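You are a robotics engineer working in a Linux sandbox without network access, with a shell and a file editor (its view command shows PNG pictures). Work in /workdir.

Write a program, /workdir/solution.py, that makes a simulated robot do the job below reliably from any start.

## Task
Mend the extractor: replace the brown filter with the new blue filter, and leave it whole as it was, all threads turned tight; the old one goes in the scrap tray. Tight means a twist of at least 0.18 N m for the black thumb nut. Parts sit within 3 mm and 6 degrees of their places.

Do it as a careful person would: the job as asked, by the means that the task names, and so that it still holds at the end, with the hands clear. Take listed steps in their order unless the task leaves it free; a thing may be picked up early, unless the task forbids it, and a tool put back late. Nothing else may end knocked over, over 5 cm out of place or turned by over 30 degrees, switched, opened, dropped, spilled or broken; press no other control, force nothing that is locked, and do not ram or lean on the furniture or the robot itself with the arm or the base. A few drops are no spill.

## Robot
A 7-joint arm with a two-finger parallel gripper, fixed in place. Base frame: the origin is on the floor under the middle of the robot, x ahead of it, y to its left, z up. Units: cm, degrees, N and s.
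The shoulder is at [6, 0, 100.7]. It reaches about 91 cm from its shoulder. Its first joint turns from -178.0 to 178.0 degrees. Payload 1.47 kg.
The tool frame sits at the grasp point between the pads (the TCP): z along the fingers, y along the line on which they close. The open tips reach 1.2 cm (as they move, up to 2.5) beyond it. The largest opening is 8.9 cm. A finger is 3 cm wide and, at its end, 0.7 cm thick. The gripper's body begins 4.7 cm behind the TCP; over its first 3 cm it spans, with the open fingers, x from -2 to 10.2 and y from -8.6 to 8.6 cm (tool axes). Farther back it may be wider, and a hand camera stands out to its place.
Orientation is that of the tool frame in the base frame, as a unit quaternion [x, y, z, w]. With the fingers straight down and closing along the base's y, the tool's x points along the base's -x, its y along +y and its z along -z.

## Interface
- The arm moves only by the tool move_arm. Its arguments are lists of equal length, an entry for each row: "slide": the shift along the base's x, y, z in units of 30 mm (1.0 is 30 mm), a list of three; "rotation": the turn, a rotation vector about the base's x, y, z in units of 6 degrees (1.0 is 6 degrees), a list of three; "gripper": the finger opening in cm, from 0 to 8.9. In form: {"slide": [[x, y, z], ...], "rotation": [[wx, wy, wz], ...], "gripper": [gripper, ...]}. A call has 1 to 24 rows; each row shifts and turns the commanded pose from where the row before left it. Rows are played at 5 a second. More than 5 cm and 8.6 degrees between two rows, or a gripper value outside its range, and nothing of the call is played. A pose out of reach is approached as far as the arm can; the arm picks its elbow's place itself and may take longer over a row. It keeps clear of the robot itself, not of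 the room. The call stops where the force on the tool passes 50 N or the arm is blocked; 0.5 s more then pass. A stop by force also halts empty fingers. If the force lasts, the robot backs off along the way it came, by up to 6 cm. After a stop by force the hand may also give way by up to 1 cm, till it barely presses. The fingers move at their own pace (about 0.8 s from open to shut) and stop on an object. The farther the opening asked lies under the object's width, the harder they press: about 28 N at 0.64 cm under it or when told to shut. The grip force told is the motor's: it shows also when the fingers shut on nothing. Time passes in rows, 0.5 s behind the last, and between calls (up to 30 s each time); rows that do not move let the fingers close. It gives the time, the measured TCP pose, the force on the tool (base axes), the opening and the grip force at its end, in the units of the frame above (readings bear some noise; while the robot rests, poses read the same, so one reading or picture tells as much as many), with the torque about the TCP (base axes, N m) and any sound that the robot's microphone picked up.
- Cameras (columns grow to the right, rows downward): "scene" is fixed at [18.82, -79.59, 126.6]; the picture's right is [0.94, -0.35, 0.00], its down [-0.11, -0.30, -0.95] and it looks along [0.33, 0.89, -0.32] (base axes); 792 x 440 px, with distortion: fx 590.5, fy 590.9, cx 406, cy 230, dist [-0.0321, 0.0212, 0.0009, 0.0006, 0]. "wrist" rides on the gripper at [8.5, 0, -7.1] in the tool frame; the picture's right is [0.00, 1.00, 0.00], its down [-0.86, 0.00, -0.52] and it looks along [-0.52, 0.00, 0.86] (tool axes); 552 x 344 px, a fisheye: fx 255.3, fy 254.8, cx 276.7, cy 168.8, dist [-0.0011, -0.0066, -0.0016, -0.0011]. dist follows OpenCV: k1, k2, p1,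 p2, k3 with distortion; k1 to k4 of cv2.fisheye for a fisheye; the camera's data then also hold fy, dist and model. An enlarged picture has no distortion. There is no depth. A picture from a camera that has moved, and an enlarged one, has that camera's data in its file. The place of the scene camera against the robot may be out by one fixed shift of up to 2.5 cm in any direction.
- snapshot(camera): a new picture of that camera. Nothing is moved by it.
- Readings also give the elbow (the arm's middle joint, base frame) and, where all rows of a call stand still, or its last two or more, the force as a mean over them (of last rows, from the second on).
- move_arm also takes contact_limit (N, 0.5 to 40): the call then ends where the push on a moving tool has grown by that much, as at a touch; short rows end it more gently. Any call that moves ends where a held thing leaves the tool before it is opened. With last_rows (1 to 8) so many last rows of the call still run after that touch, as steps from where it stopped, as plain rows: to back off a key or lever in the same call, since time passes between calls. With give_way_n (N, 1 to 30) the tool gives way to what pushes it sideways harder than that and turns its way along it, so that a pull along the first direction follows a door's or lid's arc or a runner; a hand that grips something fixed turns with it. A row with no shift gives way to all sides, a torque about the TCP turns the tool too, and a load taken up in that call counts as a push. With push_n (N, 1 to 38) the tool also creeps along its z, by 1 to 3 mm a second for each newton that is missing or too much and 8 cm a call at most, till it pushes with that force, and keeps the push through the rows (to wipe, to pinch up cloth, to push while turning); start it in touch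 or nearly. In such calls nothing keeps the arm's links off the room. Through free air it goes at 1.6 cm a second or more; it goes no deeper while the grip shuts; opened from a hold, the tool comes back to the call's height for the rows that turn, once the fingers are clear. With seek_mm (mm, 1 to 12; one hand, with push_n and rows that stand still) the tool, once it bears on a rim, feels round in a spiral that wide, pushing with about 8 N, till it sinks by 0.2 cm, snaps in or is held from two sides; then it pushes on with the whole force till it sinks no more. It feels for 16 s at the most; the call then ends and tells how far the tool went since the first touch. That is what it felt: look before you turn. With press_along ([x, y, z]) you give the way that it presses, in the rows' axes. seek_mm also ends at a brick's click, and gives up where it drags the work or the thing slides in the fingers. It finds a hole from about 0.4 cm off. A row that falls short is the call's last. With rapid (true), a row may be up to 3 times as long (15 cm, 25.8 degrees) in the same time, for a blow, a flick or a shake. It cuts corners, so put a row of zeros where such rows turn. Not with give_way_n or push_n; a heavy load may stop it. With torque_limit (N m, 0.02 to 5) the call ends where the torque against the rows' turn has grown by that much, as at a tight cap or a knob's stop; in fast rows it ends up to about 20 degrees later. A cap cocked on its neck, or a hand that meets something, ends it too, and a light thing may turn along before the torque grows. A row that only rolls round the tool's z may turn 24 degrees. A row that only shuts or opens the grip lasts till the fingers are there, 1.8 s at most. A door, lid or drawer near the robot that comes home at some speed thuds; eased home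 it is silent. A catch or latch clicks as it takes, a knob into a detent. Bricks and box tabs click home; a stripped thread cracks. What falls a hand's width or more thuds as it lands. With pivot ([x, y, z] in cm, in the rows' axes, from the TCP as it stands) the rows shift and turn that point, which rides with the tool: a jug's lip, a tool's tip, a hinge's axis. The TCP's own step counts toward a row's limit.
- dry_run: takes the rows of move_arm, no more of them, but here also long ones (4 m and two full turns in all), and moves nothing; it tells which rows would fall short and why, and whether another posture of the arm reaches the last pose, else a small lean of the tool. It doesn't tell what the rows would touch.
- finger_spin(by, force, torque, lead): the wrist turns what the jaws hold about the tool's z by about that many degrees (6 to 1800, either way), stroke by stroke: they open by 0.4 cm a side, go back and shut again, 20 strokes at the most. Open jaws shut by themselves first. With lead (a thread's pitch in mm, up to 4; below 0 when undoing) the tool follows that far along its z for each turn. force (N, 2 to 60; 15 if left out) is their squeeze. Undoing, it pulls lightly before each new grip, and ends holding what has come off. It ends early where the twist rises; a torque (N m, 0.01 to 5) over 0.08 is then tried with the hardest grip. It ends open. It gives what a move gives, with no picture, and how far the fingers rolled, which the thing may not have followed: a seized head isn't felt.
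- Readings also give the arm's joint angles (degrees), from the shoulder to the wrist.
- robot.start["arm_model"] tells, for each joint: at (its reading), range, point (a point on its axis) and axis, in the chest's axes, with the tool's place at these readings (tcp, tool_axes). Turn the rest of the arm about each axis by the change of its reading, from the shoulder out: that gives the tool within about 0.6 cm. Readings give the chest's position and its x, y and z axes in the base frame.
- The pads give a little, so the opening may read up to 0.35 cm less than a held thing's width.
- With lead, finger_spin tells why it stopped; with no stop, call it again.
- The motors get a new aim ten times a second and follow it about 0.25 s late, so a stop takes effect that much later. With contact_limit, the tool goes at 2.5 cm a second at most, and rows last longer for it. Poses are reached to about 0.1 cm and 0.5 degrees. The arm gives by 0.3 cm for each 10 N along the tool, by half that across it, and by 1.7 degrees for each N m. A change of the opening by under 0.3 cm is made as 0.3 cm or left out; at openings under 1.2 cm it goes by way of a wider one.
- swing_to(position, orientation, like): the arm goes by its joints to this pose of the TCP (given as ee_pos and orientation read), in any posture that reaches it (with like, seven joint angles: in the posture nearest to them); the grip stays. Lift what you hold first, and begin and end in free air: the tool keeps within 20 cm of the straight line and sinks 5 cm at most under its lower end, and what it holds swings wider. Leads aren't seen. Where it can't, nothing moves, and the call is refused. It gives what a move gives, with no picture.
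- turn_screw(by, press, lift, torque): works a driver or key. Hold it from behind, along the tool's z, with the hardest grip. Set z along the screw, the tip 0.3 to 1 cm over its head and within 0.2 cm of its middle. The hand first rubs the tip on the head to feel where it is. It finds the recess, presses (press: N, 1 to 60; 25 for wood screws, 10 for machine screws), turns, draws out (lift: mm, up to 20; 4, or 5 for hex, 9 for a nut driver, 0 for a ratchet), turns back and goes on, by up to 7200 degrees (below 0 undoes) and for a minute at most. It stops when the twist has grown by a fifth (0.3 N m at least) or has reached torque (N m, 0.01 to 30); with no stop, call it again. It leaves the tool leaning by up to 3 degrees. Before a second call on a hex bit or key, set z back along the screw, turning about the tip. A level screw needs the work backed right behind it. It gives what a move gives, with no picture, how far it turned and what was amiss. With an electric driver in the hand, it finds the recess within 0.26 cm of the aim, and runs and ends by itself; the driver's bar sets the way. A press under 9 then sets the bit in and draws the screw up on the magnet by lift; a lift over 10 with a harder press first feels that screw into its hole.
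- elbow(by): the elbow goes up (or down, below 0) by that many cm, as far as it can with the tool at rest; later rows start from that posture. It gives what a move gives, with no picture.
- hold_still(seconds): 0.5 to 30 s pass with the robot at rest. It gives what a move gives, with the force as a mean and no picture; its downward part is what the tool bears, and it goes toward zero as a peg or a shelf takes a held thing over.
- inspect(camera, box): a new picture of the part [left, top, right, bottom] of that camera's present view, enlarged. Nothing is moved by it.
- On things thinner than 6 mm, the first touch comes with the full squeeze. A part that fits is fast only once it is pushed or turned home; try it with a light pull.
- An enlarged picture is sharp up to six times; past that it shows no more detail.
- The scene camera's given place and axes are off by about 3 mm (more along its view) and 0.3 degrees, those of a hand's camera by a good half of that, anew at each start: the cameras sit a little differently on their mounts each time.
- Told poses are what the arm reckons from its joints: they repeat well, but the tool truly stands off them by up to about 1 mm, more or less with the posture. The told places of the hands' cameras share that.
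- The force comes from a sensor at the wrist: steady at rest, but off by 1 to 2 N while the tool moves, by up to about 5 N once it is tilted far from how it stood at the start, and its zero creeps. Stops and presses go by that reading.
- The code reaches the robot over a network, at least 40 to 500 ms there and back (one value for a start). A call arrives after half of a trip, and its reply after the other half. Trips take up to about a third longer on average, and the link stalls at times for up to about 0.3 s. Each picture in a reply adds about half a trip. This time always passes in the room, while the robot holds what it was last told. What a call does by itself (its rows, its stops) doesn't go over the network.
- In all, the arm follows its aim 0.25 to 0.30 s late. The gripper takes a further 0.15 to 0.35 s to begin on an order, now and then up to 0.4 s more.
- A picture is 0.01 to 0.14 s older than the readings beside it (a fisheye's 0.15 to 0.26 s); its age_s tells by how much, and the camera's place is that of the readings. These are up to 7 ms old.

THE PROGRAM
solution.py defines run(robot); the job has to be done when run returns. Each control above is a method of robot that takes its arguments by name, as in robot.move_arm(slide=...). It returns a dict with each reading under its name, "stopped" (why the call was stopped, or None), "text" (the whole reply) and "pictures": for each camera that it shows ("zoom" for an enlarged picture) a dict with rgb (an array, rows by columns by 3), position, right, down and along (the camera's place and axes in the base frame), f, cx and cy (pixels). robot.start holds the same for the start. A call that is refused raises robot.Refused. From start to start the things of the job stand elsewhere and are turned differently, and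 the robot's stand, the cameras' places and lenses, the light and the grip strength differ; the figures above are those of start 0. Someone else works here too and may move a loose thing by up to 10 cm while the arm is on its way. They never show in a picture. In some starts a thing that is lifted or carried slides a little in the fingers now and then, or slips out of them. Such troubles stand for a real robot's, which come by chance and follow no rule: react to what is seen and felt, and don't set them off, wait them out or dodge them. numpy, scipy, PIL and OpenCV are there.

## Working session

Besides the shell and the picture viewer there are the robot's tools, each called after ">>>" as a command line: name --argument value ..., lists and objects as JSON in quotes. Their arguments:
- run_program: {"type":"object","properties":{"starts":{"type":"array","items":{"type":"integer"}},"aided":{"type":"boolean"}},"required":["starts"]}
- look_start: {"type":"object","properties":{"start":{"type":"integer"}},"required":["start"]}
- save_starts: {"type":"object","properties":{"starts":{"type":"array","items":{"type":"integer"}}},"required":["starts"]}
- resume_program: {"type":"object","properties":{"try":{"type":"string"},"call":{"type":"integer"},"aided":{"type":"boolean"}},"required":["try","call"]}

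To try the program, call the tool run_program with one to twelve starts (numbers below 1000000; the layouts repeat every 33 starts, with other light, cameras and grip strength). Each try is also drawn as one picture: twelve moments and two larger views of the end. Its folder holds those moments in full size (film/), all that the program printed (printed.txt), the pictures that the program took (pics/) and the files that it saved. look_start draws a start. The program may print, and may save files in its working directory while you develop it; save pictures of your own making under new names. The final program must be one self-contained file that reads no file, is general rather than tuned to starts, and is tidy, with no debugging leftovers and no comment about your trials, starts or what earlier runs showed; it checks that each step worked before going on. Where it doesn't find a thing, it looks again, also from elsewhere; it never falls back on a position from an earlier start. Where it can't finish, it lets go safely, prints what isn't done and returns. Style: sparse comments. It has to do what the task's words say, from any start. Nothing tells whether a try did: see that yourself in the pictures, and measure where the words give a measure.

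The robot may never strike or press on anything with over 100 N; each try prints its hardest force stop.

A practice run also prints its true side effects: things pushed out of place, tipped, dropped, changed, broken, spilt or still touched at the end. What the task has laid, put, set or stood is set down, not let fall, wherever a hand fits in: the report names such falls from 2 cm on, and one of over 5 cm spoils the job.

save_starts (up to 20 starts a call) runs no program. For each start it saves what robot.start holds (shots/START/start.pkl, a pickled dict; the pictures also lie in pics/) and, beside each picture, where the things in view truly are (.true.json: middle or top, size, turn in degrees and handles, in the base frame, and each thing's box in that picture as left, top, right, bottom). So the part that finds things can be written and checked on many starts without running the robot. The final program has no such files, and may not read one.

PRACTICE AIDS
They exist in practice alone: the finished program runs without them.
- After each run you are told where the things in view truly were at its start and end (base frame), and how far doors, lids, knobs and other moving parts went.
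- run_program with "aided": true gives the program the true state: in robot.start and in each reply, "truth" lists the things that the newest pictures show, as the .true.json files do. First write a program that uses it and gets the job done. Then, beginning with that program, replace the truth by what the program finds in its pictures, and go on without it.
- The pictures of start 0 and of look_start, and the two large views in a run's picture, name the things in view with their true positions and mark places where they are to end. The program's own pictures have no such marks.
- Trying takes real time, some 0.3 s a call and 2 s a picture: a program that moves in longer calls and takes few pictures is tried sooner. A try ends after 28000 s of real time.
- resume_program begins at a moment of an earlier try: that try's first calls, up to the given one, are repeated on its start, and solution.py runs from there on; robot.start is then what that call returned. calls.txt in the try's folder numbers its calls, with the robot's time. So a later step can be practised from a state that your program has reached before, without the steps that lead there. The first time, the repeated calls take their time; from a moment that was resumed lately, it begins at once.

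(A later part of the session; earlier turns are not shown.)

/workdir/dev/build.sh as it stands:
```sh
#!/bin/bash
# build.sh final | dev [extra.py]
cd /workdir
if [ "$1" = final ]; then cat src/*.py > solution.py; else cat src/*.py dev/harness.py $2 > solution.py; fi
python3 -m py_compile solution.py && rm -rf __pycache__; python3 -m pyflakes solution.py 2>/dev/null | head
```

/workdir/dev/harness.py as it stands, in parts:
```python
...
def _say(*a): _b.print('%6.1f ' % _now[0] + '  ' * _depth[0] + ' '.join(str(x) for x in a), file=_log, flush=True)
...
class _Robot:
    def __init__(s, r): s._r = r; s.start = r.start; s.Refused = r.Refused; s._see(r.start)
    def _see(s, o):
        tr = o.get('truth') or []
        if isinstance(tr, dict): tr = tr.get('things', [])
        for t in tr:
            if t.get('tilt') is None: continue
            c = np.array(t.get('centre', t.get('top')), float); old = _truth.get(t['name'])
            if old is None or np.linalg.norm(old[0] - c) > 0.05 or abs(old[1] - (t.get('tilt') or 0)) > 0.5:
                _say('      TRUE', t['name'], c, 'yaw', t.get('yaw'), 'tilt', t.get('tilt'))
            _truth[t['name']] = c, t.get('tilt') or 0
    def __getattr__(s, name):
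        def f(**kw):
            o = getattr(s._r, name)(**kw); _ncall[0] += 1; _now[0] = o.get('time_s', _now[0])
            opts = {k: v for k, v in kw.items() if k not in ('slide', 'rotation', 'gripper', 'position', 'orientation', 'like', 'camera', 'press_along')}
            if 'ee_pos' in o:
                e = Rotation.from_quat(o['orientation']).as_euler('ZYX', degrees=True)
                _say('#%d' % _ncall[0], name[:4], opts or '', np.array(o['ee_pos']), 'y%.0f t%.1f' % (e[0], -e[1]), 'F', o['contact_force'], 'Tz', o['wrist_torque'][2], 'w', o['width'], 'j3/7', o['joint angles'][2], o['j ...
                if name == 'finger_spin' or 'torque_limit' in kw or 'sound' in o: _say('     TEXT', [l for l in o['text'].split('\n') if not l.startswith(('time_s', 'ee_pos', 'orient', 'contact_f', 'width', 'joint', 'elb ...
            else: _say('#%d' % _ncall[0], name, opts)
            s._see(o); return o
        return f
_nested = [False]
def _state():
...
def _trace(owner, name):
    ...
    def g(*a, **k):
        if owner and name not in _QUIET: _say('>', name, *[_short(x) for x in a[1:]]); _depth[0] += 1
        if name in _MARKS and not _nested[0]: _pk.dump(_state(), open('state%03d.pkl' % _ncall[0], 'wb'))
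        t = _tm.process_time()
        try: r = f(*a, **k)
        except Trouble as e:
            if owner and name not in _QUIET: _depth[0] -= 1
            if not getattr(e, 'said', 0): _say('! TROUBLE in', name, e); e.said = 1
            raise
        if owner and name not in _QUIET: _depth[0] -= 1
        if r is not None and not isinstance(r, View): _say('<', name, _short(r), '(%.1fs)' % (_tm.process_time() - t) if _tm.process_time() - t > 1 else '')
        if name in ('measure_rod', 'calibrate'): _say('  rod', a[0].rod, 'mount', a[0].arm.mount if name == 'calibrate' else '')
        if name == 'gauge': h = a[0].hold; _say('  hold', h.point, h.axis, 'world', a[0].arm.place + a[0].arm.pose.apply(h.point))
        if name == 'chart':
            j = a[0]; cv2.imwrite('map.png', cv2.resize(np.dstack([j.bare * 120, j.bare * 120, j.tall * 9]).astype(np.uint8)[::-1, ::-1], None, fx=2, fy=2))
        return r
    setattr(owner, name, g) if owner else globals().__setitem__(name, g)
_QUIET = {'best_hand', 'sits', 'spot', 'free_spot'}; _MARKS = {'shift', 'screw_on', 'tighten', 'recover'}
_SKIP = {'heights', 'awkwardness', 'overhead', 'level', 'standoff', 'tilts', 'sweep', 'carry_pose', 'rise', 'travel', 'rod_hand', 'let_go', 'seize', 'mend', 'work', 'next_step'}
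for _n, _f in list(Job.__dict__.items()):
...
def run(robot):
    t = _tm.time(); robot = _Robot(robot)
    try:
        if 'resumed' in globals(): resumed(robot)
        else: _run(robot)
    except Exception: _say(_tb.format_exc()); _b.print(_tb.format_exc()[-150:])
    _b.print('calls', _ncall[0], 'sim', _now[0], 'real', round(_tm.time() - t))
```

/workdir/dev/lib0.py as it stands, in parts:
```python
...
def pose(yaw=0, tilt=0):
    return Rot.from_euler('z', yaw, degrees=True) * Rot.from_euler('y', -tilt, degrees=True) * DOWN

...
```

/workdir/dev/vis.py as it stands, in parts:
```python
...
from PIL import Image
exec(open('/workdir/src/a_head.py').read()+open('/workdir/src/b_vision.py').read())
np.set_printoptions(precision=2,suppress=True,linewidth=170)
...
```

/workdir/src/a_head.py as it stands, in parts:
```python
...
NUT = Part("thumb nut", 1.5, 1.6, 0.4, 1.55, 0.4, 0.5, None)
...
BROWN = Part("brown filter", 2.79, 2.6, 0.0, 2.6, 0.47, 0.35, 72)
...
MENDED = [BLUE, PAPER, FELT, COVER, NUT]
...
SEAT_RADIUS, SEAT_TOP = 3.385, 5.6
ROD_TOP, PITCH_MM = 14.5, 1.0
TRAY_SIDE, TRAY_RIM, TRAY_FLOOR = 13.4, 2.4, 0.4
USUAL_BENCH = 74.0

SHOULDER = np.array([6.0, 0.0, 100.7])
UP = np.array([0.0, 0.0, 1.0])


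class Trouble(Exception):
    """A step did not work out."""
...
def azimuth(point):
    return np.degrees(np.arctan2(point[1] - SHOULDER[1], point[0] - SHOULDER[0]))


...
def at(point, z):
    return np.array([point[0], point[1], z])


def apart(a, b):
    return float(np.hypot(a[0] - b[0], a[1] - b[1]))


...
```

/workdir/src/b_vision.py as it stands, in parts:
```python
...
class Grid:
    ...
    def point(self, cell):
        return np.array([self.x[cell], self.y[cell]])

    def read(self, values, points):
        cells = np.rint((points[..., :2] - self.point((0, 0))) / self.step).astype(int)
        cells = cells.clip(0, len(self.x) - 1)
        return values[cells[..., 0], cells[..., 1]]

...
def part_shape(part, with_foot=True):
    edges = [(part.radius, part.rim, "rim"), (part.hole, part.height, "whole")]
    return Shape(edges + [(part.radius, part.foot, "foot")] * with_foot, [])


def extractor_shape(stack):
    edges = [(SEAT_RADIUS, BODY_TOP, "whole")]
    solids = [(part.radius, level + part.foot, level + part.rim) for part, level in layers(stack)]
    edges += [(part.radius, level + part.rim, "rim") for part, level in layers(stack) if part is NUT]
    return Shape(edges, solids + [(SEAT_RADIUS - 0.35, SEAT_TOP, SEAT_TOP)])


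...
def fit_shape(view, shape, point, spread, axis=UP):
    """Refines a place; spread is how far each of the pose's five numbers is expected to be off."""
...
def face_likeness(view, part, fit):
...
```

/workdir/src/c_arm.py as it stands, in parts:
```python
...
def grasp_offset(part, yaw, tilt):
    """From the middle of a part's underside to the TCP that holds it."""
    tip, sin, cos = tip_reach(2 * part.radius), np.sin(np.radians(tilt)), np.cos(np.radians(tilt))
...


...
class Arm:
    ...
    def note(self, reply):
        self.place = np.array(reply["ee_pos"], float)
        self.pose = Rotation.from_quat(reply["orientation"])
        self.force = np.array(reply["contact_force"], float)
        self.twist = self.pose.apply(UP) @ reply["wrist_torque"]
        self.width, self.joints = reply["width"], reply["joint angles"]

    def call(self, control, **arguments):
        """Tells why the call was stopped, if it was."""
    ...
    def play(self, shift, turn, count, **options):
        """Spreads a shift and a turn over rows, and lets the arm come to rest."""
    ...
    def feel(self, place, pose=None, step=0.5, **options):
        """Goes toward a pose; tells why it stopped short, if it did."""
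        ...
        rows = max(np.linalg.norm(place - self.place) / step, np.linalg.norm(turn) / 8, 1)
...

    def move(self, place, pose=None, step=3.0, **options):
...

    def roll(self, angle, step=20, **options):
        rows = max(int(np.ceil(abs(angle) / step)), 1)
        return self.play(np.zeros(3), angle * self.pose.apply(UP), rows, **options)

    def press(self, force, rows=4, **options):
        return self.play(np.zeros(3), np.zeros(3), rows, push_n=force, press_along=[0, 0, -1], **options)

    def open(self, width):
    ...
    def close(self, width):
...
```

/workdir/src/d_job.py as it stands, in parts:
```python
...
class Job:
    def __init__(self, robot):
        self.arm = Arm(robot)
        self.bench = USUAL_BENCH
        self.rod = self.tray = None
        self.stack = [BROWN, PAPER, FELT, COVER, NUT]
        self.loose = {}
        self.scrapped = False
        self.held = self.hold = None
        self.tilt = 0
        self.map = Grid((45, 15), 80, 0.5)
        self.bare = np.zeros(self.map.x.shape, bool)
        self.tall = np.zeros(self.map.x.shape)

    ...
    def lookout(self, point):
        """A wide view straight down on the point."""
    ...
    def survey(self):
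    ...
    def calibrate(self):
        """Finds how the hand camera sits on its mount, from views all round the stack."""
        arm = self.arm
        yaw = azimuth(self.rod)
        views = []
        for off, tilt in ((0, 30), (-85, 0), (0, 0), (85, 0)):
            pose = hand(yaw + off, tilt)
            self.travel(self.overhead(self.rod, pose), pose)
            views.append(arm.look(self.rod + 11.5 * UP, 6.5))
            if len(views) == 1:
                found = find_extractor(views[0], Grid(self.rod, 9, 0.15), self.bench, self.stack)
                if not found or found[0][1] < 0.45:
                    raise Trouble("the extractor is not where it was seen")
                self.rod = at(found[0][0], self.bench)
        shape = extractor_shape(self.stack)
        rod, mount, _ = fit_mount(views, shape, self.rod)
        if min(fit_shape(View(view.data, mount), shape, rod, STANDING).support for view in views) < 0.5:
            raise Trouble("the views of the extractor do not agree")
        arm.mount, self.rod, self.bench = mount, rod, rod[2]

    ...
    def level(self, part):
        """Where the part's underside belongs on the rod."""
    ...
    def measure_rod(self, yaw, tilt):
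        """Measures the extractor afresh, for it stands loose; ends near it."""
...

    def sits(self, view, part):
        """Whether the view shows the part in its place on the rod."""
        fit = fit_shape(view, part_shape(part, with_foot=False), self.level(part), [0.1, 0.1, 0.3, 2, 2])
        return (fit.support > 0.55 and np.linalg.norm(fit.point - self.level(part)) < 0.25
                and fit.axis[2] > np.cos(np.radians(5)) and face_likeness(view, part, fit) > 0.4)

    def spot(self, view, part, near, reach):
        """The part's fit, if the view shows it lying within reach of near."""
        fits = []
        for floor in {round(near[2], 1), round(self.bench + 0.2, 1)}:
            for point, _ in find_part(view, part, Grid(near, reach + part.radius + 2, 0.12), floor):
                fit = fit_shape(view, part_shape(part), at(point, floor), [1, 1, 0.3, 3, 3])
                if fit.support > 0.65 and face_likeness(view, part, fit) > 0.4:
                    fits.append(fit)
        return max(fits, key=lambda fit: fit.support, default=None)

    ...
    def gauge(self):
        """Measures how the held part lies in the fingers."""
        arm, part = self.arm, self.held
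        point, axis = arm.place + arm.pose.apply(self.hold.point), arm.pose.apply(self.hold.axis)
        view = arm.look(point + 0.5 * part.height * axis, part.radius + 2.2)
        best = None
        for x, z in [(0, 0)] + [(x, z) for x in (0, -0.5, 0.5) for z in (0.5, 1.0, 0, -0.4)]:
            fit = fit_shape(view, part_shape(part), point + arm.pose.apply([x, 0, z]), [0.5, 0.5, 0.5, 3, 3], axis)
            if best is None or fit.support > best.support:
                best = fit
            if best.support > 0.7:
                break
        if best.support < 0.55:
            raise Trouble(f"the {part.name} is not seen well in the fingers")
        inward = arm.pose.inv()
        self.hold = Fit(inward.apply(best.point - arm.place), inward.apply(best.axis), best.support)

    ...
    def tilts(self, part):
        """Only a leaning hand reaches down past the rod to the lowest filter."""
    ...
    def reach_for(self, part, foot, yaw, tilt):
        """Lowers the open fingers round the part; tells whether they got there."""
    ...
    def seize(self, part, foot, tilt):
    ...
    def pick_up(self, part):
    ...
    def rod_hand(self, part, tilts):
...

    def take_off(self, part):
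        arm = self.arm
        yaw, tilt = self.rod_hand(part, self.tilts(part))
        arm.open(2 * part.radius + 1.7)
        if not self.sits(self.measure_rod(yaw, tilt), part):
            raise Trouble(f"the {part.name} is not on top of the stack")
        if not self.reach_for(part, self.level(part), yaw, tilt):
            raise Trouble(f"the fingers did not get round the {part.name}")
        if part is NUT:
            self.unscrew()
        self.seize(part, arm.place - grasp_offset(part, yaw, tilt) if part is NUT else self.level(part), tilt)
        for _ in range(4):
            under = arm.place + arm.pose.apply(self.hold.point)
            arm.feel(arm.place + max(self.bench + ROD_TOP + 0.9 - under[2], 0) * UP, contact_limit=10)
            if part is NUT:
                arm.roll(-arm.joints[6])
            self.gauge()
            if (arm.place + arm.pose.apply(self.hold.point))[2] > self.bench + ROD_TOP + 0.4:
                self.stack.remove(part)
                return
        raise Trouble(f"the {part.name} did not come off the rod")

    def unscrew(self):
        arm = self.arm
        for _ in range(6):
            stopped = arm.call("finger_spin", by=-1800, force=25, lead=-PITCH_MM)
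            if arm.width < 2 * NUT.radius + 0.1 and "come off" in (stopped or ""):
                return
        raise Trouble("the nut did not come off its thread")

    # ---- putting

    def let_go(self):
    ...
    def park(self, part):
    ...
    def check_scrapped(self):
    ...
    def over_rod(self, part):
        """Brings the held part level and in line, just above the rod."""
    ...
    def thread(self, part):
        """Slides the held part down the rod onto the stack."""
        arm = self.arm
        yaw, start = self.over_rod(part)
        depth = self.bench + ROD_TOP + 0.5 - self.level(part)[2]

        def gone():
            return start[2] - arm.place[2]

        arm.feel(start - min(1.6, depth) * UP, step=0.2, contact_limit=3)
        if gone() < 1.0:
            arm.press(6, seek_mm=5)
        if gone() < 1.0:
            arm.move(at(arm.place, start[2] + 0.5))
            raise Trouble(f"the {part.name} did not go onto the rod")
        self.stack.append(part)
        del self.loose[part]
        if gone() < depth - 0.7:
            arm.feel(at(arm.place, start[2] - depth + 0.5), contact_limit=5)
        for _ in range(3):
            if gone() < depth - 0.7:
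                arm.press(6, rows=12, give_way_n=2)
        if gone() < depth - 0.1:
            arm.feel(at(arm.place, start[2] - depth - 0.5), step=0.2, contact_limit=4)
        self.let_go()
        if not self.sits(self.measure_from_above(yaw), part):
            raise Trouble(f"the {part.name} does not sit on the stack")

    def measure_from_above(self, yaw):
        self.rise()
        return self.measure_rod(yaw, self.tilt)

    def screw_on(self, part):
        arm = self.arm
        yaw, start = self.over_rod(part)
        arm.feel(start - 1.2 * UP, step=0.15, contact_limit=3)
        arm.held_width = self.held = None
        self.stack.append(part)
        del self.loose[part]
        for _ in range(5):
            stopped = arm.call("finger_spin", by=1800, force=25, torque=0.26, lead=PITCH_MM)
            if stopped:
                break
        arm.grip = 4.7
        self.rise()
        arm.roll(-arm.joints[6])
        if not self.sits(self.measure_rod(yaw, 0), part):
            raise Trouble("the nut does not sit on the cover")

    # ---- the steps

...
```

>>> resume_program --try "010_start0" --call 225 --aided true

```text
start 0: the program ran to its end; ended at 551 s after 4 calls; force stops 0; side effects: none; picture: runs/011_start0/film.png
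truly, at the start (base frame, cm): white fume extractor middle [57.5, 25.5, 81.3], turned -56.0 degrees; blue filter middle [49.8, 61.9, 75.7], turned -83.0 degrees; pleated paper filter middle [57.5, 25.5, 83.4], turned -56.0 degrees; green felt filter middle [57.5, 25.5, 85.4], turned -56.0 degrees; grey filter cover middle [57.5, 25.5, 86.7], turned -56.0 degrees; black thumb nut middle [57.5, 25.5, 88.1], turned -56.0 degrees; brown filter middle [57.5, 25.5, 80.9], turned -56.0 degrees; scrap tray top [53.8, 4.7, 74.4], turned -107.0 degrees
truly, at the end (base frame, cm): white fume extractor middle [57.5, 25.5, 81.3], turned -56.0 degrees; blue filter middle [57.6, 25.5, 80.9], turned -115.0 degrees; pleated paper filter middle [65.7, -11.0, 75.2], turned -93.0 degrees; green felt filter middle [41.0, 28.0, 74.8], turned -43.0 degrees; grey filter cover middle [49.0, 41.4, 74.5], turned -38.0 degrees; black thumb nut middle [40.1, 18.6, 74.8], turned 133.0 degrees; brown filter middle [54.0, 4.6, 75.7], turned -77.0 degrees; scrap tray top [53.8, 4.7, 74.4], turned -107.0 degrees; extractor leaflet middle [83.7, 29.6, 87.3], turned -73.0 degrees; scrap tray middle [53.8, 4.7, 75.2], turned -107.0 degrees; spares tray middle [49.8, 61.9, 74.6], turned -83.0 degrees
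se
    raise Trouble(f"the fingers closed to {self.width} cm instead of {width:.1f}")
<run_path>.Trouble: the fingers closed to 0.0 cm instead of 2.9

calls 210 sim 551.3 real 5
```

```bash
cd /workdir && d=$(ls -d runs/011*); grep -E 'TWIST|TRUE (black|white)|name|STOP|TEXT' $d/log.txt | sed 's/  */ /g' | cut -c1-400
```

```text
 0.0 TRUE white fume extractor [57.5 25.5 81.3] yaw -56.0 tilt 0
 0.0 TRUE black thumb nut [40.1 18.6 74.8] yaw 133.0 tilt 0
 549.8 [{'name': 'black thumb nut', 'centre': [40.1, 18.6, 74.8], 'size': [3.0, 3.0, 1.6], 'yaw': 133.0, 'tilt': 0, 'foot_top_z': [74.0, 75.6]}]
```

```bash
cd /workdir && head -3 runs/010_start0/calls.txt; wc -l runs/010_start0/calls.txt runs/011_start0/calls.txt; sed -n '88,96p' runs/010_start0/calls.txt; tail -6 runs/011_start0/calls.txt; paste <(sed -n '130,150p' runs/010_start0/calls.txt) <(sed -n '130,150p' runs/011_start0/calls.txt);  paste <(sed -n '219,229p' runs/010_start0/calls.txt) <(sed -n '219,229p' runs/011_start0/calls.txt); ls runs/011_start0
```

```text
1 3.0 s swing_to
2 4.0 s move_arm
3 4.3 s snapshot
 230 runs/010_start0/calls.txt
 229 runs/011_start0/calls.txt
 459 total
88 324.2 s move_arm
89 326.0 s move_arm
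90 327.6 s move_arm
91 329.3 s move_arm
92 330.4 s hold_still
93 330.5 s snapshot
94 332.8 s move_arm
95 336.2 s move_arm
96 336.3 s inspect
224 546.6 s finger_spin
225 548.7 s finger_spin
226 549.8 s hold_still
227 549.9 s snapshot
228 550.0 s snapshot
229 551.3 s move_arm
130 398.7 s inspect	130 398.6 s inspect
131 398.8 s inspect	131 398.7 s inspect
132 400.4 s move_arm	132 400.5 s move_arm
133 401.4 s move_arm	133 401.5 s move_arm
134 402.4 s move_arm	134 402.6 s move_arm
135 403.4 s move_arm	135 403.6 s move_arm
136 405.9 s move_arm	136 405.2 s move_arm
137 407.1 s move_arm	137 406.2 s move_arm
138 410.3 s move_arm	138 409.5 s move_arm
139 413.5 s move_arm	139 412.7 s move_arm
140 415.0 s move_arm	140 414.2 s move_arm
141 417.0 s move_arm	141 416.2 s move_arm
142 417.1 s inspect	142 416.2 s inspect
143 418.2 s move_arm	143 417.9 s move_arm
144 421.6 s move_arm	144 421.4 s move_arm
145 423.2 s move_arm	145 423.0 s move_arm
146 426.3 s move_arm	146 426.0 s move_arm
147 426.3 s inspect	147 426.1 s inspect
148 427.5 s move_arm	148 427.2 s move_arm
149 430.3 s move_arm	149 430.1 s move_arm
150 432.1 s move_arm	150 432.5 s move_arm
219 537.1 s inspect	219 537.6 s inspect
220 538.5 s move_arm	220 538.9 s move_arm
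221 539.5 s move_arm	221 539.9 s move_arm
222 541.9 s move_arm	222 542.3 s move_arm
223 608.9 s finger_spin	223 544.4 s finger_spin
224 673.2 s finger_spin	224 546.6 s finger_spin
225 708.5 s finger_spin	225 548.7 s finger_spin
226 709.7 s move_arm	226 549.8 s hold_still
227 710.9 s move_arm	227 549.9 s snapshot
228 711.0 s inspect	228 550.0 s snapshot
229 712.9 s move_arm	229 551.3 s move_arm
calls.txt
film
film.png
log.txt
pics
printed.txt
solution.py
```

```bash
cd /workdir && cat > dev/r.py <<'EOF'
def resumed(robot):
    j = Job(robot); a = j.arm; j.survey(); j.calibrate(); yaw=azimuth(j.rod); a.open(4.7)
    j.measure_rod(yaw,0); j.reach_for(NUT, j.level(NUT), yaw, 0)
    def scan(sign,n,st):
        a.close(2.92); a.call('hold_still', seconds=1); out=[round(a.twist,3)]; j0=a.joints[6]
        for k in range(n):
            a.roll(sign*st, step=st/2); out.append((round(a.joints[6]-j0,1),round(float(a.twist),3)))
        _say('TWIST', sign, out); a.open(4.5)
    scan(-1,14,2)
    a.call('finger_spin', by=1800, force=25, torque=0.26, lead=1.0); a.grip=4.5
    a.roll(-a.joints[6])
    scan(-1,14,2)
    a.call('finger_spin', by=1800, force=25, torque=0.26, lead=1.0); a.grip=4.5
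    a.roll(-a.joints[6])
    a.close(2.92); a.roll(30, step=1, torque_limit=0.22); _say('TWIST lim', a.twist); a.open(4.5)
    scan(1,25,3)
EOF
dev/build.sh dev dev/r.py
```

```text
(no output)
```

>>> run_program --starts '[0]' --aided true

```text
start 0: the program ran to its end; ended at 152 s after 92 calls; force stops 0; side effects: none; picture: runs/012_start0/film.png
truly, at the start (base frame, cm): white fume extractor middle [57.5, 25.5, 81.3], turned -56.0 degrees; blue filter middle [49.8, 61.9, 75.7], turned -83.0 degrees; pleated paper filter middle [57.5, 25.5, 83.4], turned -56.0 degrees; green felt filter middle [57.5, 25.5, 85.4], turned -56.0 degrees; grey filter cover middle [57.5, 25.5, 86.7], turned -56.0 degrees; black thumb nut middle [57.5, 25.5, 88.1], turned -56.0 degrees; brown filter middle [57.5, 25.5, 80.9], turned -56.0 degrees; scrap tray top [53.8, 4.7, 74.4], turned -107.0 degrees
truly, at the end (base frame, cm): white fume extractor middle [57.5, 25.5, 81.3], turned -56.0 degrees; blue filter middle [49.8, 61.9, 75.7], turned -83.0 degrees; pleated paper filter middle [57.5, 25.5, 83.4], turned -56.0 degrees; green felt filter middle [57.5, 25.5, 85.4], turned -56.0 degrees; grey filter cover middle [57.5, 25.5, 86.7], turned -56.0 degrees; black thumb nut middle [57.5, 25.5, 88.1], turned -102.0 degrees; brown filter middle [57.5, 25.5, 80.9], turned -56.0 degrees; scrap tray top [53.8, 4.7, 74.4], turned -107.0 degrees; scrap tray middle [53.8, 4.7, 75.2], turned -107.0 degrees; extractor leaflet middle [83.7, 29.6, 87.3], turned -73.0 degrees; spares tray middle [49.8, 61.9, 74.6], turned -83.0 degrees
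calls 92 sim 151.6 real 277
```

```bash
cd /workdir && d=$(ls -d runs/012*); grep -E 'TWIST|TRUE (black|white)|name|STOP|TEXT' $d/log.txt | sed 's/  */ /g; s/np.float64//g' | cut -c1-600
```

```text
 0.0 TRUE white fume extractor [57.5 25.5 81.3] yaw -56.0 tilt 0
 0.0 TRUE black thumb nut [57.5 25.5 88.1] yaw -56.0 tilt 0
 55.7 TWIST -1 [(0.01), (-1.6, 0.06), (-3.5, 0.05), (-5.5, 0.06), (-7.3, 0.08), (-9.3, 0.05), (-11.8, 0.06), (-13.8, 0.04), (-15.6, 0.03), (-17.5, 0.03), (-19.5, 0.04), (-21.4, 0.05), (-23.3, 0.05), (-25.1, 0.05), (-26.9, 0.03)]
 74.0 #41 fing {'by': 1800, 'force': 25, 'torque': 0.26, 'lead': 1.0} [57.49 25.53 90.46] y56 t-0.3 F [0.0, 0.4, -0.2] Tz 0.0 w 4.46 j3/7 -5.0 -31.3 STOP the twist at the wrist rose to the torque asked for
 74.0 TEXT ['mean force: [-0.01, 0.15, -0.18]', 'wrist_torque: [-0.05, -0.02, 0.0]', 'finger_force: 0.1', 'fingers rolled: 46.0', 'strokes: 2', 'stopped: the twist at the wrist rose to the torque asked for']
 95.7 TWIST -1 [(-0.07), (-1.4, 0.12), (-3.5, 0.08), (-5.1, 0.14), (-7.2, 0.12), (-8.9, 0.13), (-11.1, 0.08), (-12.9, 0.09), (-14.7, 0.07), (-16.5, 0.06), (-18.6, 0.12), (-20.4, 0.07), (-22.3, 0.07), (-24.2, 0.07), (-26.1, 0.06)]
 111.2 #60 fing {'by': 1800, 'force': 25, 'torque': 0.26, 'lead': 1.0} [57.48 25.52 90.46] y27 t-0.3 F [0.3, -0.1, -0.3] Tz 0.01 w 4.46 j3/7 -7.8 -2.7 STOP the twist at the wrist rose to the torque asked for
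 111.2 TEXT ['mean force: [0.05, -0.05, -0.22]', 'wrist_torque: [0.02, 0.03, 0.01]', 'finger_force: 0.1', 'fingers rolled: 10.0', 'strokes: 2', 'stopped: the twist at the wrist rose to the torque asked for']
 115.0 #63 move {'torque_limit': 0.22} [57.49 25.52 90.46] y24 t-0.3 F [0.4, 0.7, -0.3] Tz -0.18 w 2.9 j3/7 -8.2 0.6 STOP row 3: the torque grew by the amount asked
 115.0 TEXT ['wrist_torque: [-0.02, -0.06, -0.18]', 'finger_force: 27.8', 'stopped in row 3: the torque grew by the amount asked; the commanded pose is now the measured one']
 115.0 TWIST lim 0.18034301770384928
 150.2 TWIST 1 [(-0.1), (2.6, -0.27), (5.1, -0.299), (8.0, -0.191), (11.0, -0.41), (13.5, -0.33), (16.2, -0.29), (19.2, -0.38), (22.2, -0.271), (25.0, -0.351), (28.0, -0.322), (31.4, -0.28), (34.0, -0.16), (37.2, -0.231), (39.9, -0.181), (42.6, 0.009), (45.6, -0.21), (48.4, -0.361), (50.9, -0.29), (54.0, -0.46), (56.9, -0.39), (59.7, -0.202), (62.8, -0.3), (65.5, -0.18), (68.3, -0.171), (71.3, -0.19)]
```

```bash
cd /workdir && cat > dev/r.py <<'EOF'
def resumed(robot):
    j = Job(robot); a = j.arm; j.survey(); j.calibrate(); yaw=azimuth(j.rod); a.open(4.7)
    j.measure_rod(yaw,0); j.reach_for(NUT, j.level(NUT), yaw, 0)
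    def tr(tag):
        T={t['name']:t for t in robot.hold_still(seconds=.5)['truth']}; _say('TWIST', tag, T['black thumb nut']['yaw'], T['white fume extractor']['yaw'])
    for rep in range(2):
        a.call('finger_spin', by=-120, force=25, lead=-1.0); tr('undone')
        for tq in ((.06,.1,.14,.18,.18,.22,.26,.26,.3,.35) if rep==0 else (.3,.3,.3,.4,.5,.6,.8)):
            a.grip=4.5; a.roll(-a.joints[6])
            a.call('finger_spin', by=360, force=25, torque=tq, lead=1.0); tr(tq)
EOF
dev/build.sh dev dev/r.py
```

```text
(no output)
```

>>> run_program --starts '[0,5]' --aided true

```text
start 0: the program ran to its end; ended at 371 s after 77 calls; force stops 0; side effects: none; picture: runs/013_start0/film.png
truly, at the start (base frame, cm): white fume extractor middle [57.5, 25.5, 81.3], turned -56.0 degrees; blue filter middle [49.8, 61.9, 75.7], turned -83.0 degrees; pleated paper filter middle [57.5, 25.5, 83.4], turned -56.0 degrees; green felt filter middle [57.5, 25.5, 85.4], turned -56.0 degrees; grey filter cover middle [57.5, 25.5, 86.7], turned -56.0 degrees; black thumb nut middle [57.5, 25.5, 88.1], turned -56.0 degrees; brown filter middle [57.5, 25.5, 80.9], turned -56.0 degrees; scrap tray top [53.8, 4.7, 74.4], turned -107.0 degrees
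truly, at the end (base frame, cm): white fume extractor middle [58.7, 24.3, 81.3], turned -136.0 degrees; blue filter middle [49.8, 61.9, 75.7], turned -83.0 degrees; pleated paper filter middle [58.7, 24.3, 83.4], turned -136.0 degrees; green felt filter middle [58.7, 24.3, 85.4], turned -136.0 degrees; grey filter cover middle [58.7, 24.3, 86.7], turned -136.0 degrees; black thumb nut middle [58.7, 24.3, 88.1], turned 173.0 degrees; brown filter middle [58.7, 24.3, 80.9], turned -136.0 degrees; scrap tray top [53.8, 4.7, 74.4], turned -107.0 degrees; scrap tray middle [53.8, 4.7, 75.2], turned -107.0 degrees; extractor leaflet middle [83.7, 29.6, 87.3], turned -73.0 degrees; spares tray middle [49.8, 61.9, 74.6], turned -83.0 degrees
calls 77 sim 371.4 real 606

start 5: the program ran to its end; ended at 465 s after 83 calls; force stops 0; side effects: none; picture: runs/013_start5/film.png
truly, at the start (base frame, cm): white fume extractor middle [43.4, 28.3, 81.3], turned -84.0 degrees; blue filter middle [47.2, 60.3, 75.7], turned -58.0 degrees; pleated paper filter middle [43.4, 28.3, 83.4], turned -84.0 degrees; green felt filter middle [43.4, 28.3, 85.4], turned -84.0 degrees; grey filter cover middle [43.4, 28.3, 86.7], turned -84.0 degrees; black thumb nut middle [43.4, 28.3, 88.1], turned -84.0 degrees; brown filter middle [43.4, 28.3, 80.9], turned -84.0 degrees; scrap tray top [46.1, 5.9, 74.4], turned -79.0 degrees; scrap tray middle [46.1, 5.9, 75.2], turned -79.0 degrees; extractor leaflet middle [76.0, 29.4, 87.3], turned -83.0 degrees
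truly, at the end (base frame, cm): white fume extractor middle [43.2, 28.2, 81.3], turned -103.0 degrees; blue filter middle [47.2, 60.3, 75.7], turned -58.0 degrees; pleated paper filter middle [43.2, 28.2, 83.4], turned -103.0 degrees; green felt filter middle [43.2, 28.2, 85.4], turned -104.0 degrees; grey filter cover middle [43.2, 28.2, 86.7], turned -104.0 degrees; black thumb nut middle [43.2, 28.2, 88.1], turned -157.0 degrees; brown filter middle [43.2, 28.2, 80.9], turned -103.0 degrees; scrap tray top [46.1, 5.9, 74.4], turned -79.0 degrees; scrap tray middle [46.1, 5.9, 75.2], turned -79.0 degrees; extractor leaflet middle [76.0, 29.4, 87.3], turned -83.0 degrees; spares tray middle [47.2, 60.3, 74.6], turned -58.0 degrees
calls 83 sim 464.6 real 682
```

```bash
cd /workdir && for d in runs/013*; do grep -E 'TRUE black' $d/log.txt | head -1; grep -E 'TWIST|TEXT' $d/log.txt | sed "s/  */ /g; s/.*'fingers rolled/rolled/; s/stopped: the twist at the wrist//" | paste - - | cut -c1-260; done
```

```text
   0.0       TRUE black thumb nut [57.5 25.5 88.1] yaw -56.0 tilt 0
rolled: -120.0', 'strokes: 2']	 46.3 TWIST undone 64.0 -56.0
rolled: 105.0', 'strokes: 3', ' rose to the torque asked for']	 66.5 TWIST 0.06 -50.0 -56.0
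rolled: 1.0', 'strokes: 2', ' rose to the torque asked for']	 81.7 TWIST 0.1 -59.0 -56.0
rolled: 1.0', 'strokes: 2', ' rose to the torque asked for']	 96.5 TWIST 0.14 -64.0 -56.0
rolled: 1.0', 'strokes: 2', ' rose to the torque asked for']	 111.3 TWIST 0.18 -71.0 -56.0
rolled: 1.0', 'strokes: 2', ' rose to the torque asked for']	 126.5 TWIST 0.18 -83.0 -56.0
rolled: 1.0', 'strokes: 2', ' rose to the torque asked for']	 141.4 TWIST 0.22 -82.0 -56.0
rolled: 1.0', 'strokes: 2', ' rose to the torque asked for']	 156.6 TWIST 0.26 -86.0 -56.0
rolled: 1.0', 'strokes: 2', ' rose to the torque asked for']	 171.5 TWIST 0.26 -89.0 -56.0
rolled: 7.0', 'strokes: 2', ' rose to the torque asked for']	 186.5 TWIST 0.3 -89.0 -56.0
rolled: 1.0', 'strokes: 2', ' rose to the torque asked for']	 201.3 TWIST 0.35 -92.0 -56.0
rolled: -120.0', 'strokes: 3']	 222.1 TWIST undone 28.0 -56.0
rolled: 104.0', 'strokes: 3', ' rose to the torque asked for']	 242.5 TWIST 0.3 -81.0 -56.0
rolled: 10.0', 'strokes: 2', ' rose to the torque asked for']	 258.3 TWIST 0.3 -95.0 -56.0
rolled: 1.0', 'strokes: 2', ' rose to the torque asked for']	 274.1 TWIST 0.3 -89.0 -56.0
rolled: 19.0', 'strokes: 2', ' rose to the torque asked for']	 289.6 TWIST 0.4 -102.0 -56.0
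rolled: 360.0', 'strokes: 5']	 328.3 TWIST 0.5 -123.0 -73.0
rolled: 237.0', 'strokes: 3', 'stopped: the grip shut on nothing']	 365.9 TWIST 0.6 173.0 -136.0
rolled: 0.0', 'strokes: 0', 'stopped: the jaws are shut, and hold nothing']	 371.4 TWIST 0.8 173.0 -136.0
   0.0       TRUE black thumb nut [43.4 28.3 88.1] yaw -84.0 tilt 0
rolled: -120.0', 'strokes: 2']	 56.9 TWIST undone 36.0 -84.0
rolled: 85.0', 'strokes: 3', ' rose to the torque asked for']	 76.4 TWIST 0.06 -64.0 -84.0
rolled: 2.0', 'strokes: 2', ' rose to the torque asked for']	 92.9 TWIST 0.1 -86.0 -84.0
rolled: 1.0', 'strokes: 2', ' rose to the torque asked for']	 108.3 TWIST 0.14 -92.0 -84.0
rolled: 2.0', 'strokes: 2', ' rose to the torque asked for']	 123.2 TWIST 0.18 -102.0 -84.0
rolled: 2.0', 'strokes: 2', ' rose to the torque asked for']	 138.3 TWIST 0.18 -104.0 -84.0
rolled: 2.0', 'strokes: 2', ' rose to the torque asked for']	 153.3 TWIST 0.22 -106.0 -84.0
rolled: 1.0', 'strokes: 2', ' rose to the torque asked for']	 168.1 TWIST 0.26 -109.0 -84.0
rolled: 2.0', 'strokes: 2', ' rose to the torque asked for']	 183.8 TWIST 0.26 -107.0 -84.0
rolled: 1.0', 'strokes: 2', ' rose to the torque asked for']	 199.4 TWIST 0.3 -111.0 -84.0
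rolled: 17.0', 'strokes: 2', ' rose to the torque asked for']	 215.7 TWIST 0.35 -121.0 -84.0
rolled: -120.0', 'strokes: 3']	 235.2 TWIST undone -2.0 -84.0
rolled: 107.0', 'strokes: 3', ' rose to the torque asked for']	 254.4 TWIST 0.3 -123.0 -84.0
rolled: 151.0', 'strokes: 5', ' rose to the torque asked for']	 291.9 TWIST 0.3 -129.0 -84.0
rolled: 2.0', 'strokes: 2', ' rose to the torque asked for']	 307.4 TWIST 0.3 -129.0 -84.0
rolled: 1.0', 'strokes: 2', ' rose to the torque asked for']	 322.3 TWIST 0.4 -129.0 -84.0
rolled: 360.0', 'strokes: 5']	 365.2 TWIST 0.5 -133.0 -85.0
rolled: 360.0', 'strokes: 5']	 411.0 TWIST 0.6 -144.0 -93.0
rolled: 330.0', 'strokes: 7', 'stopped: it turns too hard, or the strokes slip, at about 0.61 N m']	 464.6 TWIST 0.8 -157.0 -103.0
```

```bash
cd /workdir && python3 - <<'EOF'
p='/workdir/src/d_job.py'; s=open(p).read()
def rep(a,b,n=1):
    global s
    assert s.count(a)>=1, a
    s=s.replace(a,b)
def between(a,b,new):
    global s
    i=s.index(a); k=s.index(b,i) if b else len(s); s=s[:i]+new+s[k:]
rep("        self.scrapped = False\n        self.held = self.hold = None\n","        self.scrapped = self.unseated = self.tight = self.done = False\n        self.part = self.held = self.hold = None\n")
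rep("        shape = extractor_shape(self.stack)\n        for _ in range(3):","        shape = extractor_shape([part for part in self.stack if part is not NUT])\n        for _ in range(4):")
between("    def sits(self","    def spot(self",'''    def on_rod(self, view, part):
        """The part's fit, if the view shows it anywhere on the rod."""
        level = self.level(part)
        fits = []
        for rise in np.arange(0, self.bench + ROD_TOP + 0.3 - level[2], 0.4):
            fit = fit_shape(view, part_shape(part, with_foot=False), level + rise * UP, [0.1, 0.1, 0.3, 2, 2])
            if fit.support > 0.55 and apart(fit.point, level) < 0.3 and face_likeness(view, part, fit) > 0.4:
                fits.append(fit)
                if fit.support > 0.8:
                    break
        return max(fits, key=lambda fit: fit.support, default=None)

    def sits(self, fit, part):
        return (fit is not None and abs(fit.point[2] - self.level(part)[2]) < 0.25
                and fit.axis[2] > np.cos(np.radians(5)))

''')
between("    def take_off(self","    def unscrew(self",'''    def reach_onto_rod(self, part):
        """Brings the open fingers round the top part of the stack; tells its place and the tilt."""
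        yaw, tilt = self.rod_hand(part, self.tilts(part))
        self.arm.open(2 * part.radius + 1.7)
        fit = self.on_rod(self.measure_rod(yaw, tilt), part)
        if fit is None:
            raise Trouble(f"the {part.name} is not on the rod")
        foot = self.level(part) if self.sits(fit, part) else at(self.rod, fit.point[2])
        if not self.reach_for(part, foot, yaw, tilt):
            raise Trouble(f"the fingers did not get round the {part.name}")
        return foot, tilt

    def underside(self):
        return self.arm.place + self.arm.pose.apply(self.hold.point)

    def take_off(self, part):
        arm = self.arm
        foot, tilt = self.reach_onto_rod(part)
        if part is NUT:
            self.unscrew()
            foot = arm.place - grasp_offset(part, 0, 0)
        self.seize(part, foot, tilt)
        self.lift_clear()

    def lift_clear(self):
        arm = self.arm
        for _ in range(4):
            arm.feel(arm.place + max(self.bench + ROD_TOP + 0.9 - self.underside()[2], 0) * UP, contact_limit=10)
            if self.held is NUT:
                arm.unroll()
            self.gauge()
            if self.underside()[2] > self.bench + ROD_TOP + 0.4:
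                self.stack = [part for part in self.stack if part is not self.held]
                self.unseated = False
                return
        raise Trouble(f"the {self.held.name} did not come off the rod")

''')
rep("    def unscrew(self):\n        arm = self.arm\n        for _ in range(6):\n            stopped = arm.call(\"finger_spin\", by=-1800, force=25, lead=-PITCH_MM)\n            if arm.width < 2 * NUT.radius + 0.1 and \"come off\" in (stopped or \"\"):\n                return\n",
"    def unscrew(self):\n        self.tight = False\n        for _ in range(6):\n            stopped = self.arm.spin(-1800)\n            if \"come off\" in stopped:\n                return\n            if stopped:\n                break\n")
rep("        point, axis = arm.place + arm.pose.apply(self.hold.point), arm.pose.apply(self.hold.axis)","        point, axis = self.underside(), arm.pose.apply(self.hold.axis)")
between("        if gone() < 1.0:\n            arm.move(at",None,'''        if gone() < 1.0:
            raise Trouble(f"the {part.name} did not go onto the rod")
        self.stack.append(part)
        del self.loose[part]
        if gone() < depth - 0.7:
            arm.feel(at(arm.place, start[2] - depth + 0.5), contact_limit=5)
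        for force in (6, 6, 8, 10):
            if gone() < depth - 0.7:
                arm.press(force, rows=12, give_way_n=2)
        if gone() < depth - 0.7:
            raise Trouble(f"the {part.name} stuck on the rod")
        if gone() < depth - 0.1:
            arm.feel(at(arm.place, start[2] - depth - 0.5), step=0.2, contact_limit=4)
        self.let_go()
        self.rise()
        if not self.sits(self.on_rod(self.measure_rod(yaw, self.tilt), part), part):
            raise Trouble(f"the {part.name} does not sit on the stack")

    def start_nut(self, part):
        """Sets the held nut on the rod's end and runs it down."""
        arm = self.arm
        _, start = self.over_rod(part)
        arm.feel(start - 1.2 * UP, step=0.15, contact_limit=3)
        if arm.place[2] > start[2] - 0.85:
            arm.press(4, seek_mm=3)
        self.stack.append(part)
        del self.loose[part]
        self.held = None
        self.run_down()

    def run_down(self):
        arm = self.arm
        for _ in range(4):
            stopped = arm.spin(1800, torque=TWIST)
            if stopped:
                break
        if "torque asked" in stopped:
            self.tight = "torque asked" in arm.spin(45, torque=TWIST)
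        self.rise()
        arm.unroll()
        if not self.sits(self.on_rod(self.measure_rod(azimuth(self.rod), 0), NUT), NUT):
            self.tight = False
            raise Trouble("the nut does not sit on the cover")
        if not self.tight:
            raise Trouble("the nut did not get tight")

    # ---- the steps

    def shift(self, part, put):
        self.part = part
        if part in self.stack:
            self.take_off(part)
        else:
            self.pick_up(part)
        put(part)

    def advance(self):
        """Does whatever comes next, going by what is on the rod."""
        count = len(self.stack)
        if self.unseated or self.stack != MENDED[:count]:
            self.shift(self.stack[-1], self.scrap if self.stack[-1] is BROWN else self.park)
        elif not self.scrapped:
            self.shift(BROWN, self.scrap)
        elif count < len(MENDED):
            self.shift(MENDED[count], self.start_nut if MENDED[count] is NUT else self.thread)
        elif not self.tight:
            self.part = NUT
            self.reach_onto_rod(NUT)
            self.run_down()
        else:
            self.part, self.scrapped = BROWN, False
            self.check_scrapped()
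            self.done = True

    def recover(self):
        """Frees the hand and finds out whether the part in question is on the rod."""
        arm, part = self.arm, self.part
        if self.held and arm.held_width:
            if apart(self.underside(), self.rod) < SEAT_RADIUS:
                self.lift_clear()
            self.park(part)
            return
        self.held = None
        self.loose.setdefault(part, at(arm.place, self.bench))
        arm.open(2 * part.radius + 1.7)
        self.rise()
        arm.unroll()
        if part in self.stack or apart(arm.place, self.rod) < 12:
            self.stack = [other for other in self.stack if other is not part]
            fit = self.on_rod(self.measure_rod(*self.rod_hand(part, [20, 10, 30])), part)
            self.unseated = fit is not None and part is not NUT and not self.sits(fit, part)
            if fit is not None:
                self.stack.append(part)
                del self.loose[part]

    def work(self):
        setbacks = 0
        step = self.advance
        while not self.done:
            try:
                step()
                step = self.advance
            except Trouble:
                setbacks += 1
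                if setbacks > 6:
                    raise
                step = self.recover

    def mend(self):
        self.survey()
        self.calibrate()
        self.work()
        self.lookout(self.rod)


def run(robot):
    Job(robot).mend()
''')
open(p,'w').write(s)
p='/workdir/src/c_arm.py'; s=open(p).read()
between("    def roll(self","    def press(self",'''    def unroll(self):
        """Turns the last joint back to the middle of its range."""
        angle = -self.joints[6]
        if abs(angle) > 20:
            self.play(np.zeros(3), angle * self.pose.apply(UP), int(np.ceil(abs(angle) / 20)))

    def spin(self, angle, **options):
        """Turns the nut between the fingers along its thread."""
        self.held_width = None
        stopped = self.call("finger_spin", by=angle, force=25, lead=float(np.sign(angle)) * PITCH_MM, **options)
        self.grip = self.width
        return stopped or ""

''')
rep('        self.twist = self.pose.apply(UP) @ reply["wrist_torque"]\n','')
rep('        self.force = np.array(reply["contact_force"], float)\n','')
open(p,'w').write(s)
p='/workdir/src/a_head.py'; s=open(p).read()
rep("USUAL_BENCH = 74.0\n","USUAL_BENCH = 74.0\n\n# N m: well over the 0.18 asked for, and too little to turn the loose extractor along.\nTWIST = 0.28\n")
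open(p,'w').write(s)
p='/workdir/dev/harness.py'; s=open(p).read()
rep("'next_step'}","'advance', 'underside'}")
rep("_QUIET = {'best_hand', 'sits',","_QUIET = {'best_hand', 'sits', 'on_rod',")
rep("_MARKS = {'shift', 'screw_on', 'tighten', 'recover'}","_MARKS = {'shift', 'recover'}")
rep("            if old is None or np.linalg.norm(old[0] - c) > 0.05 or abs(old[1] - (t.get('tilt') or 0)) > 0.5:","            if old is None or np.linalg.norm(old[0] - c) > 0.05 or abs(old[1] - (t.get('tilt') or 0)) > 0.5 or (name == 'finger_spin' and 'nut' in t['name']):")
rep("def _see(s, o):","def _see(s, o, name=''):"); rep("s._see(o); return o","s._see(o, name); return o")
rep("_say('! TROUBLE in', name, e); e.said = 1","_say('! TROUBLE in', name, e); e.said = 1; _troubles.append('%d:%s' % (_now[0], str(e)[:60]))")
rep("_nested = [False]","_nested = [False]; _troubles = []")
rep("'real', round(_tm.time() - t))","'real', round(_tm.time() - t), 'done', _job[0].done, _troubles)")
open(p,'w').write(s)
EOF
dev/build.sh dev
```

```text
(no output)
```

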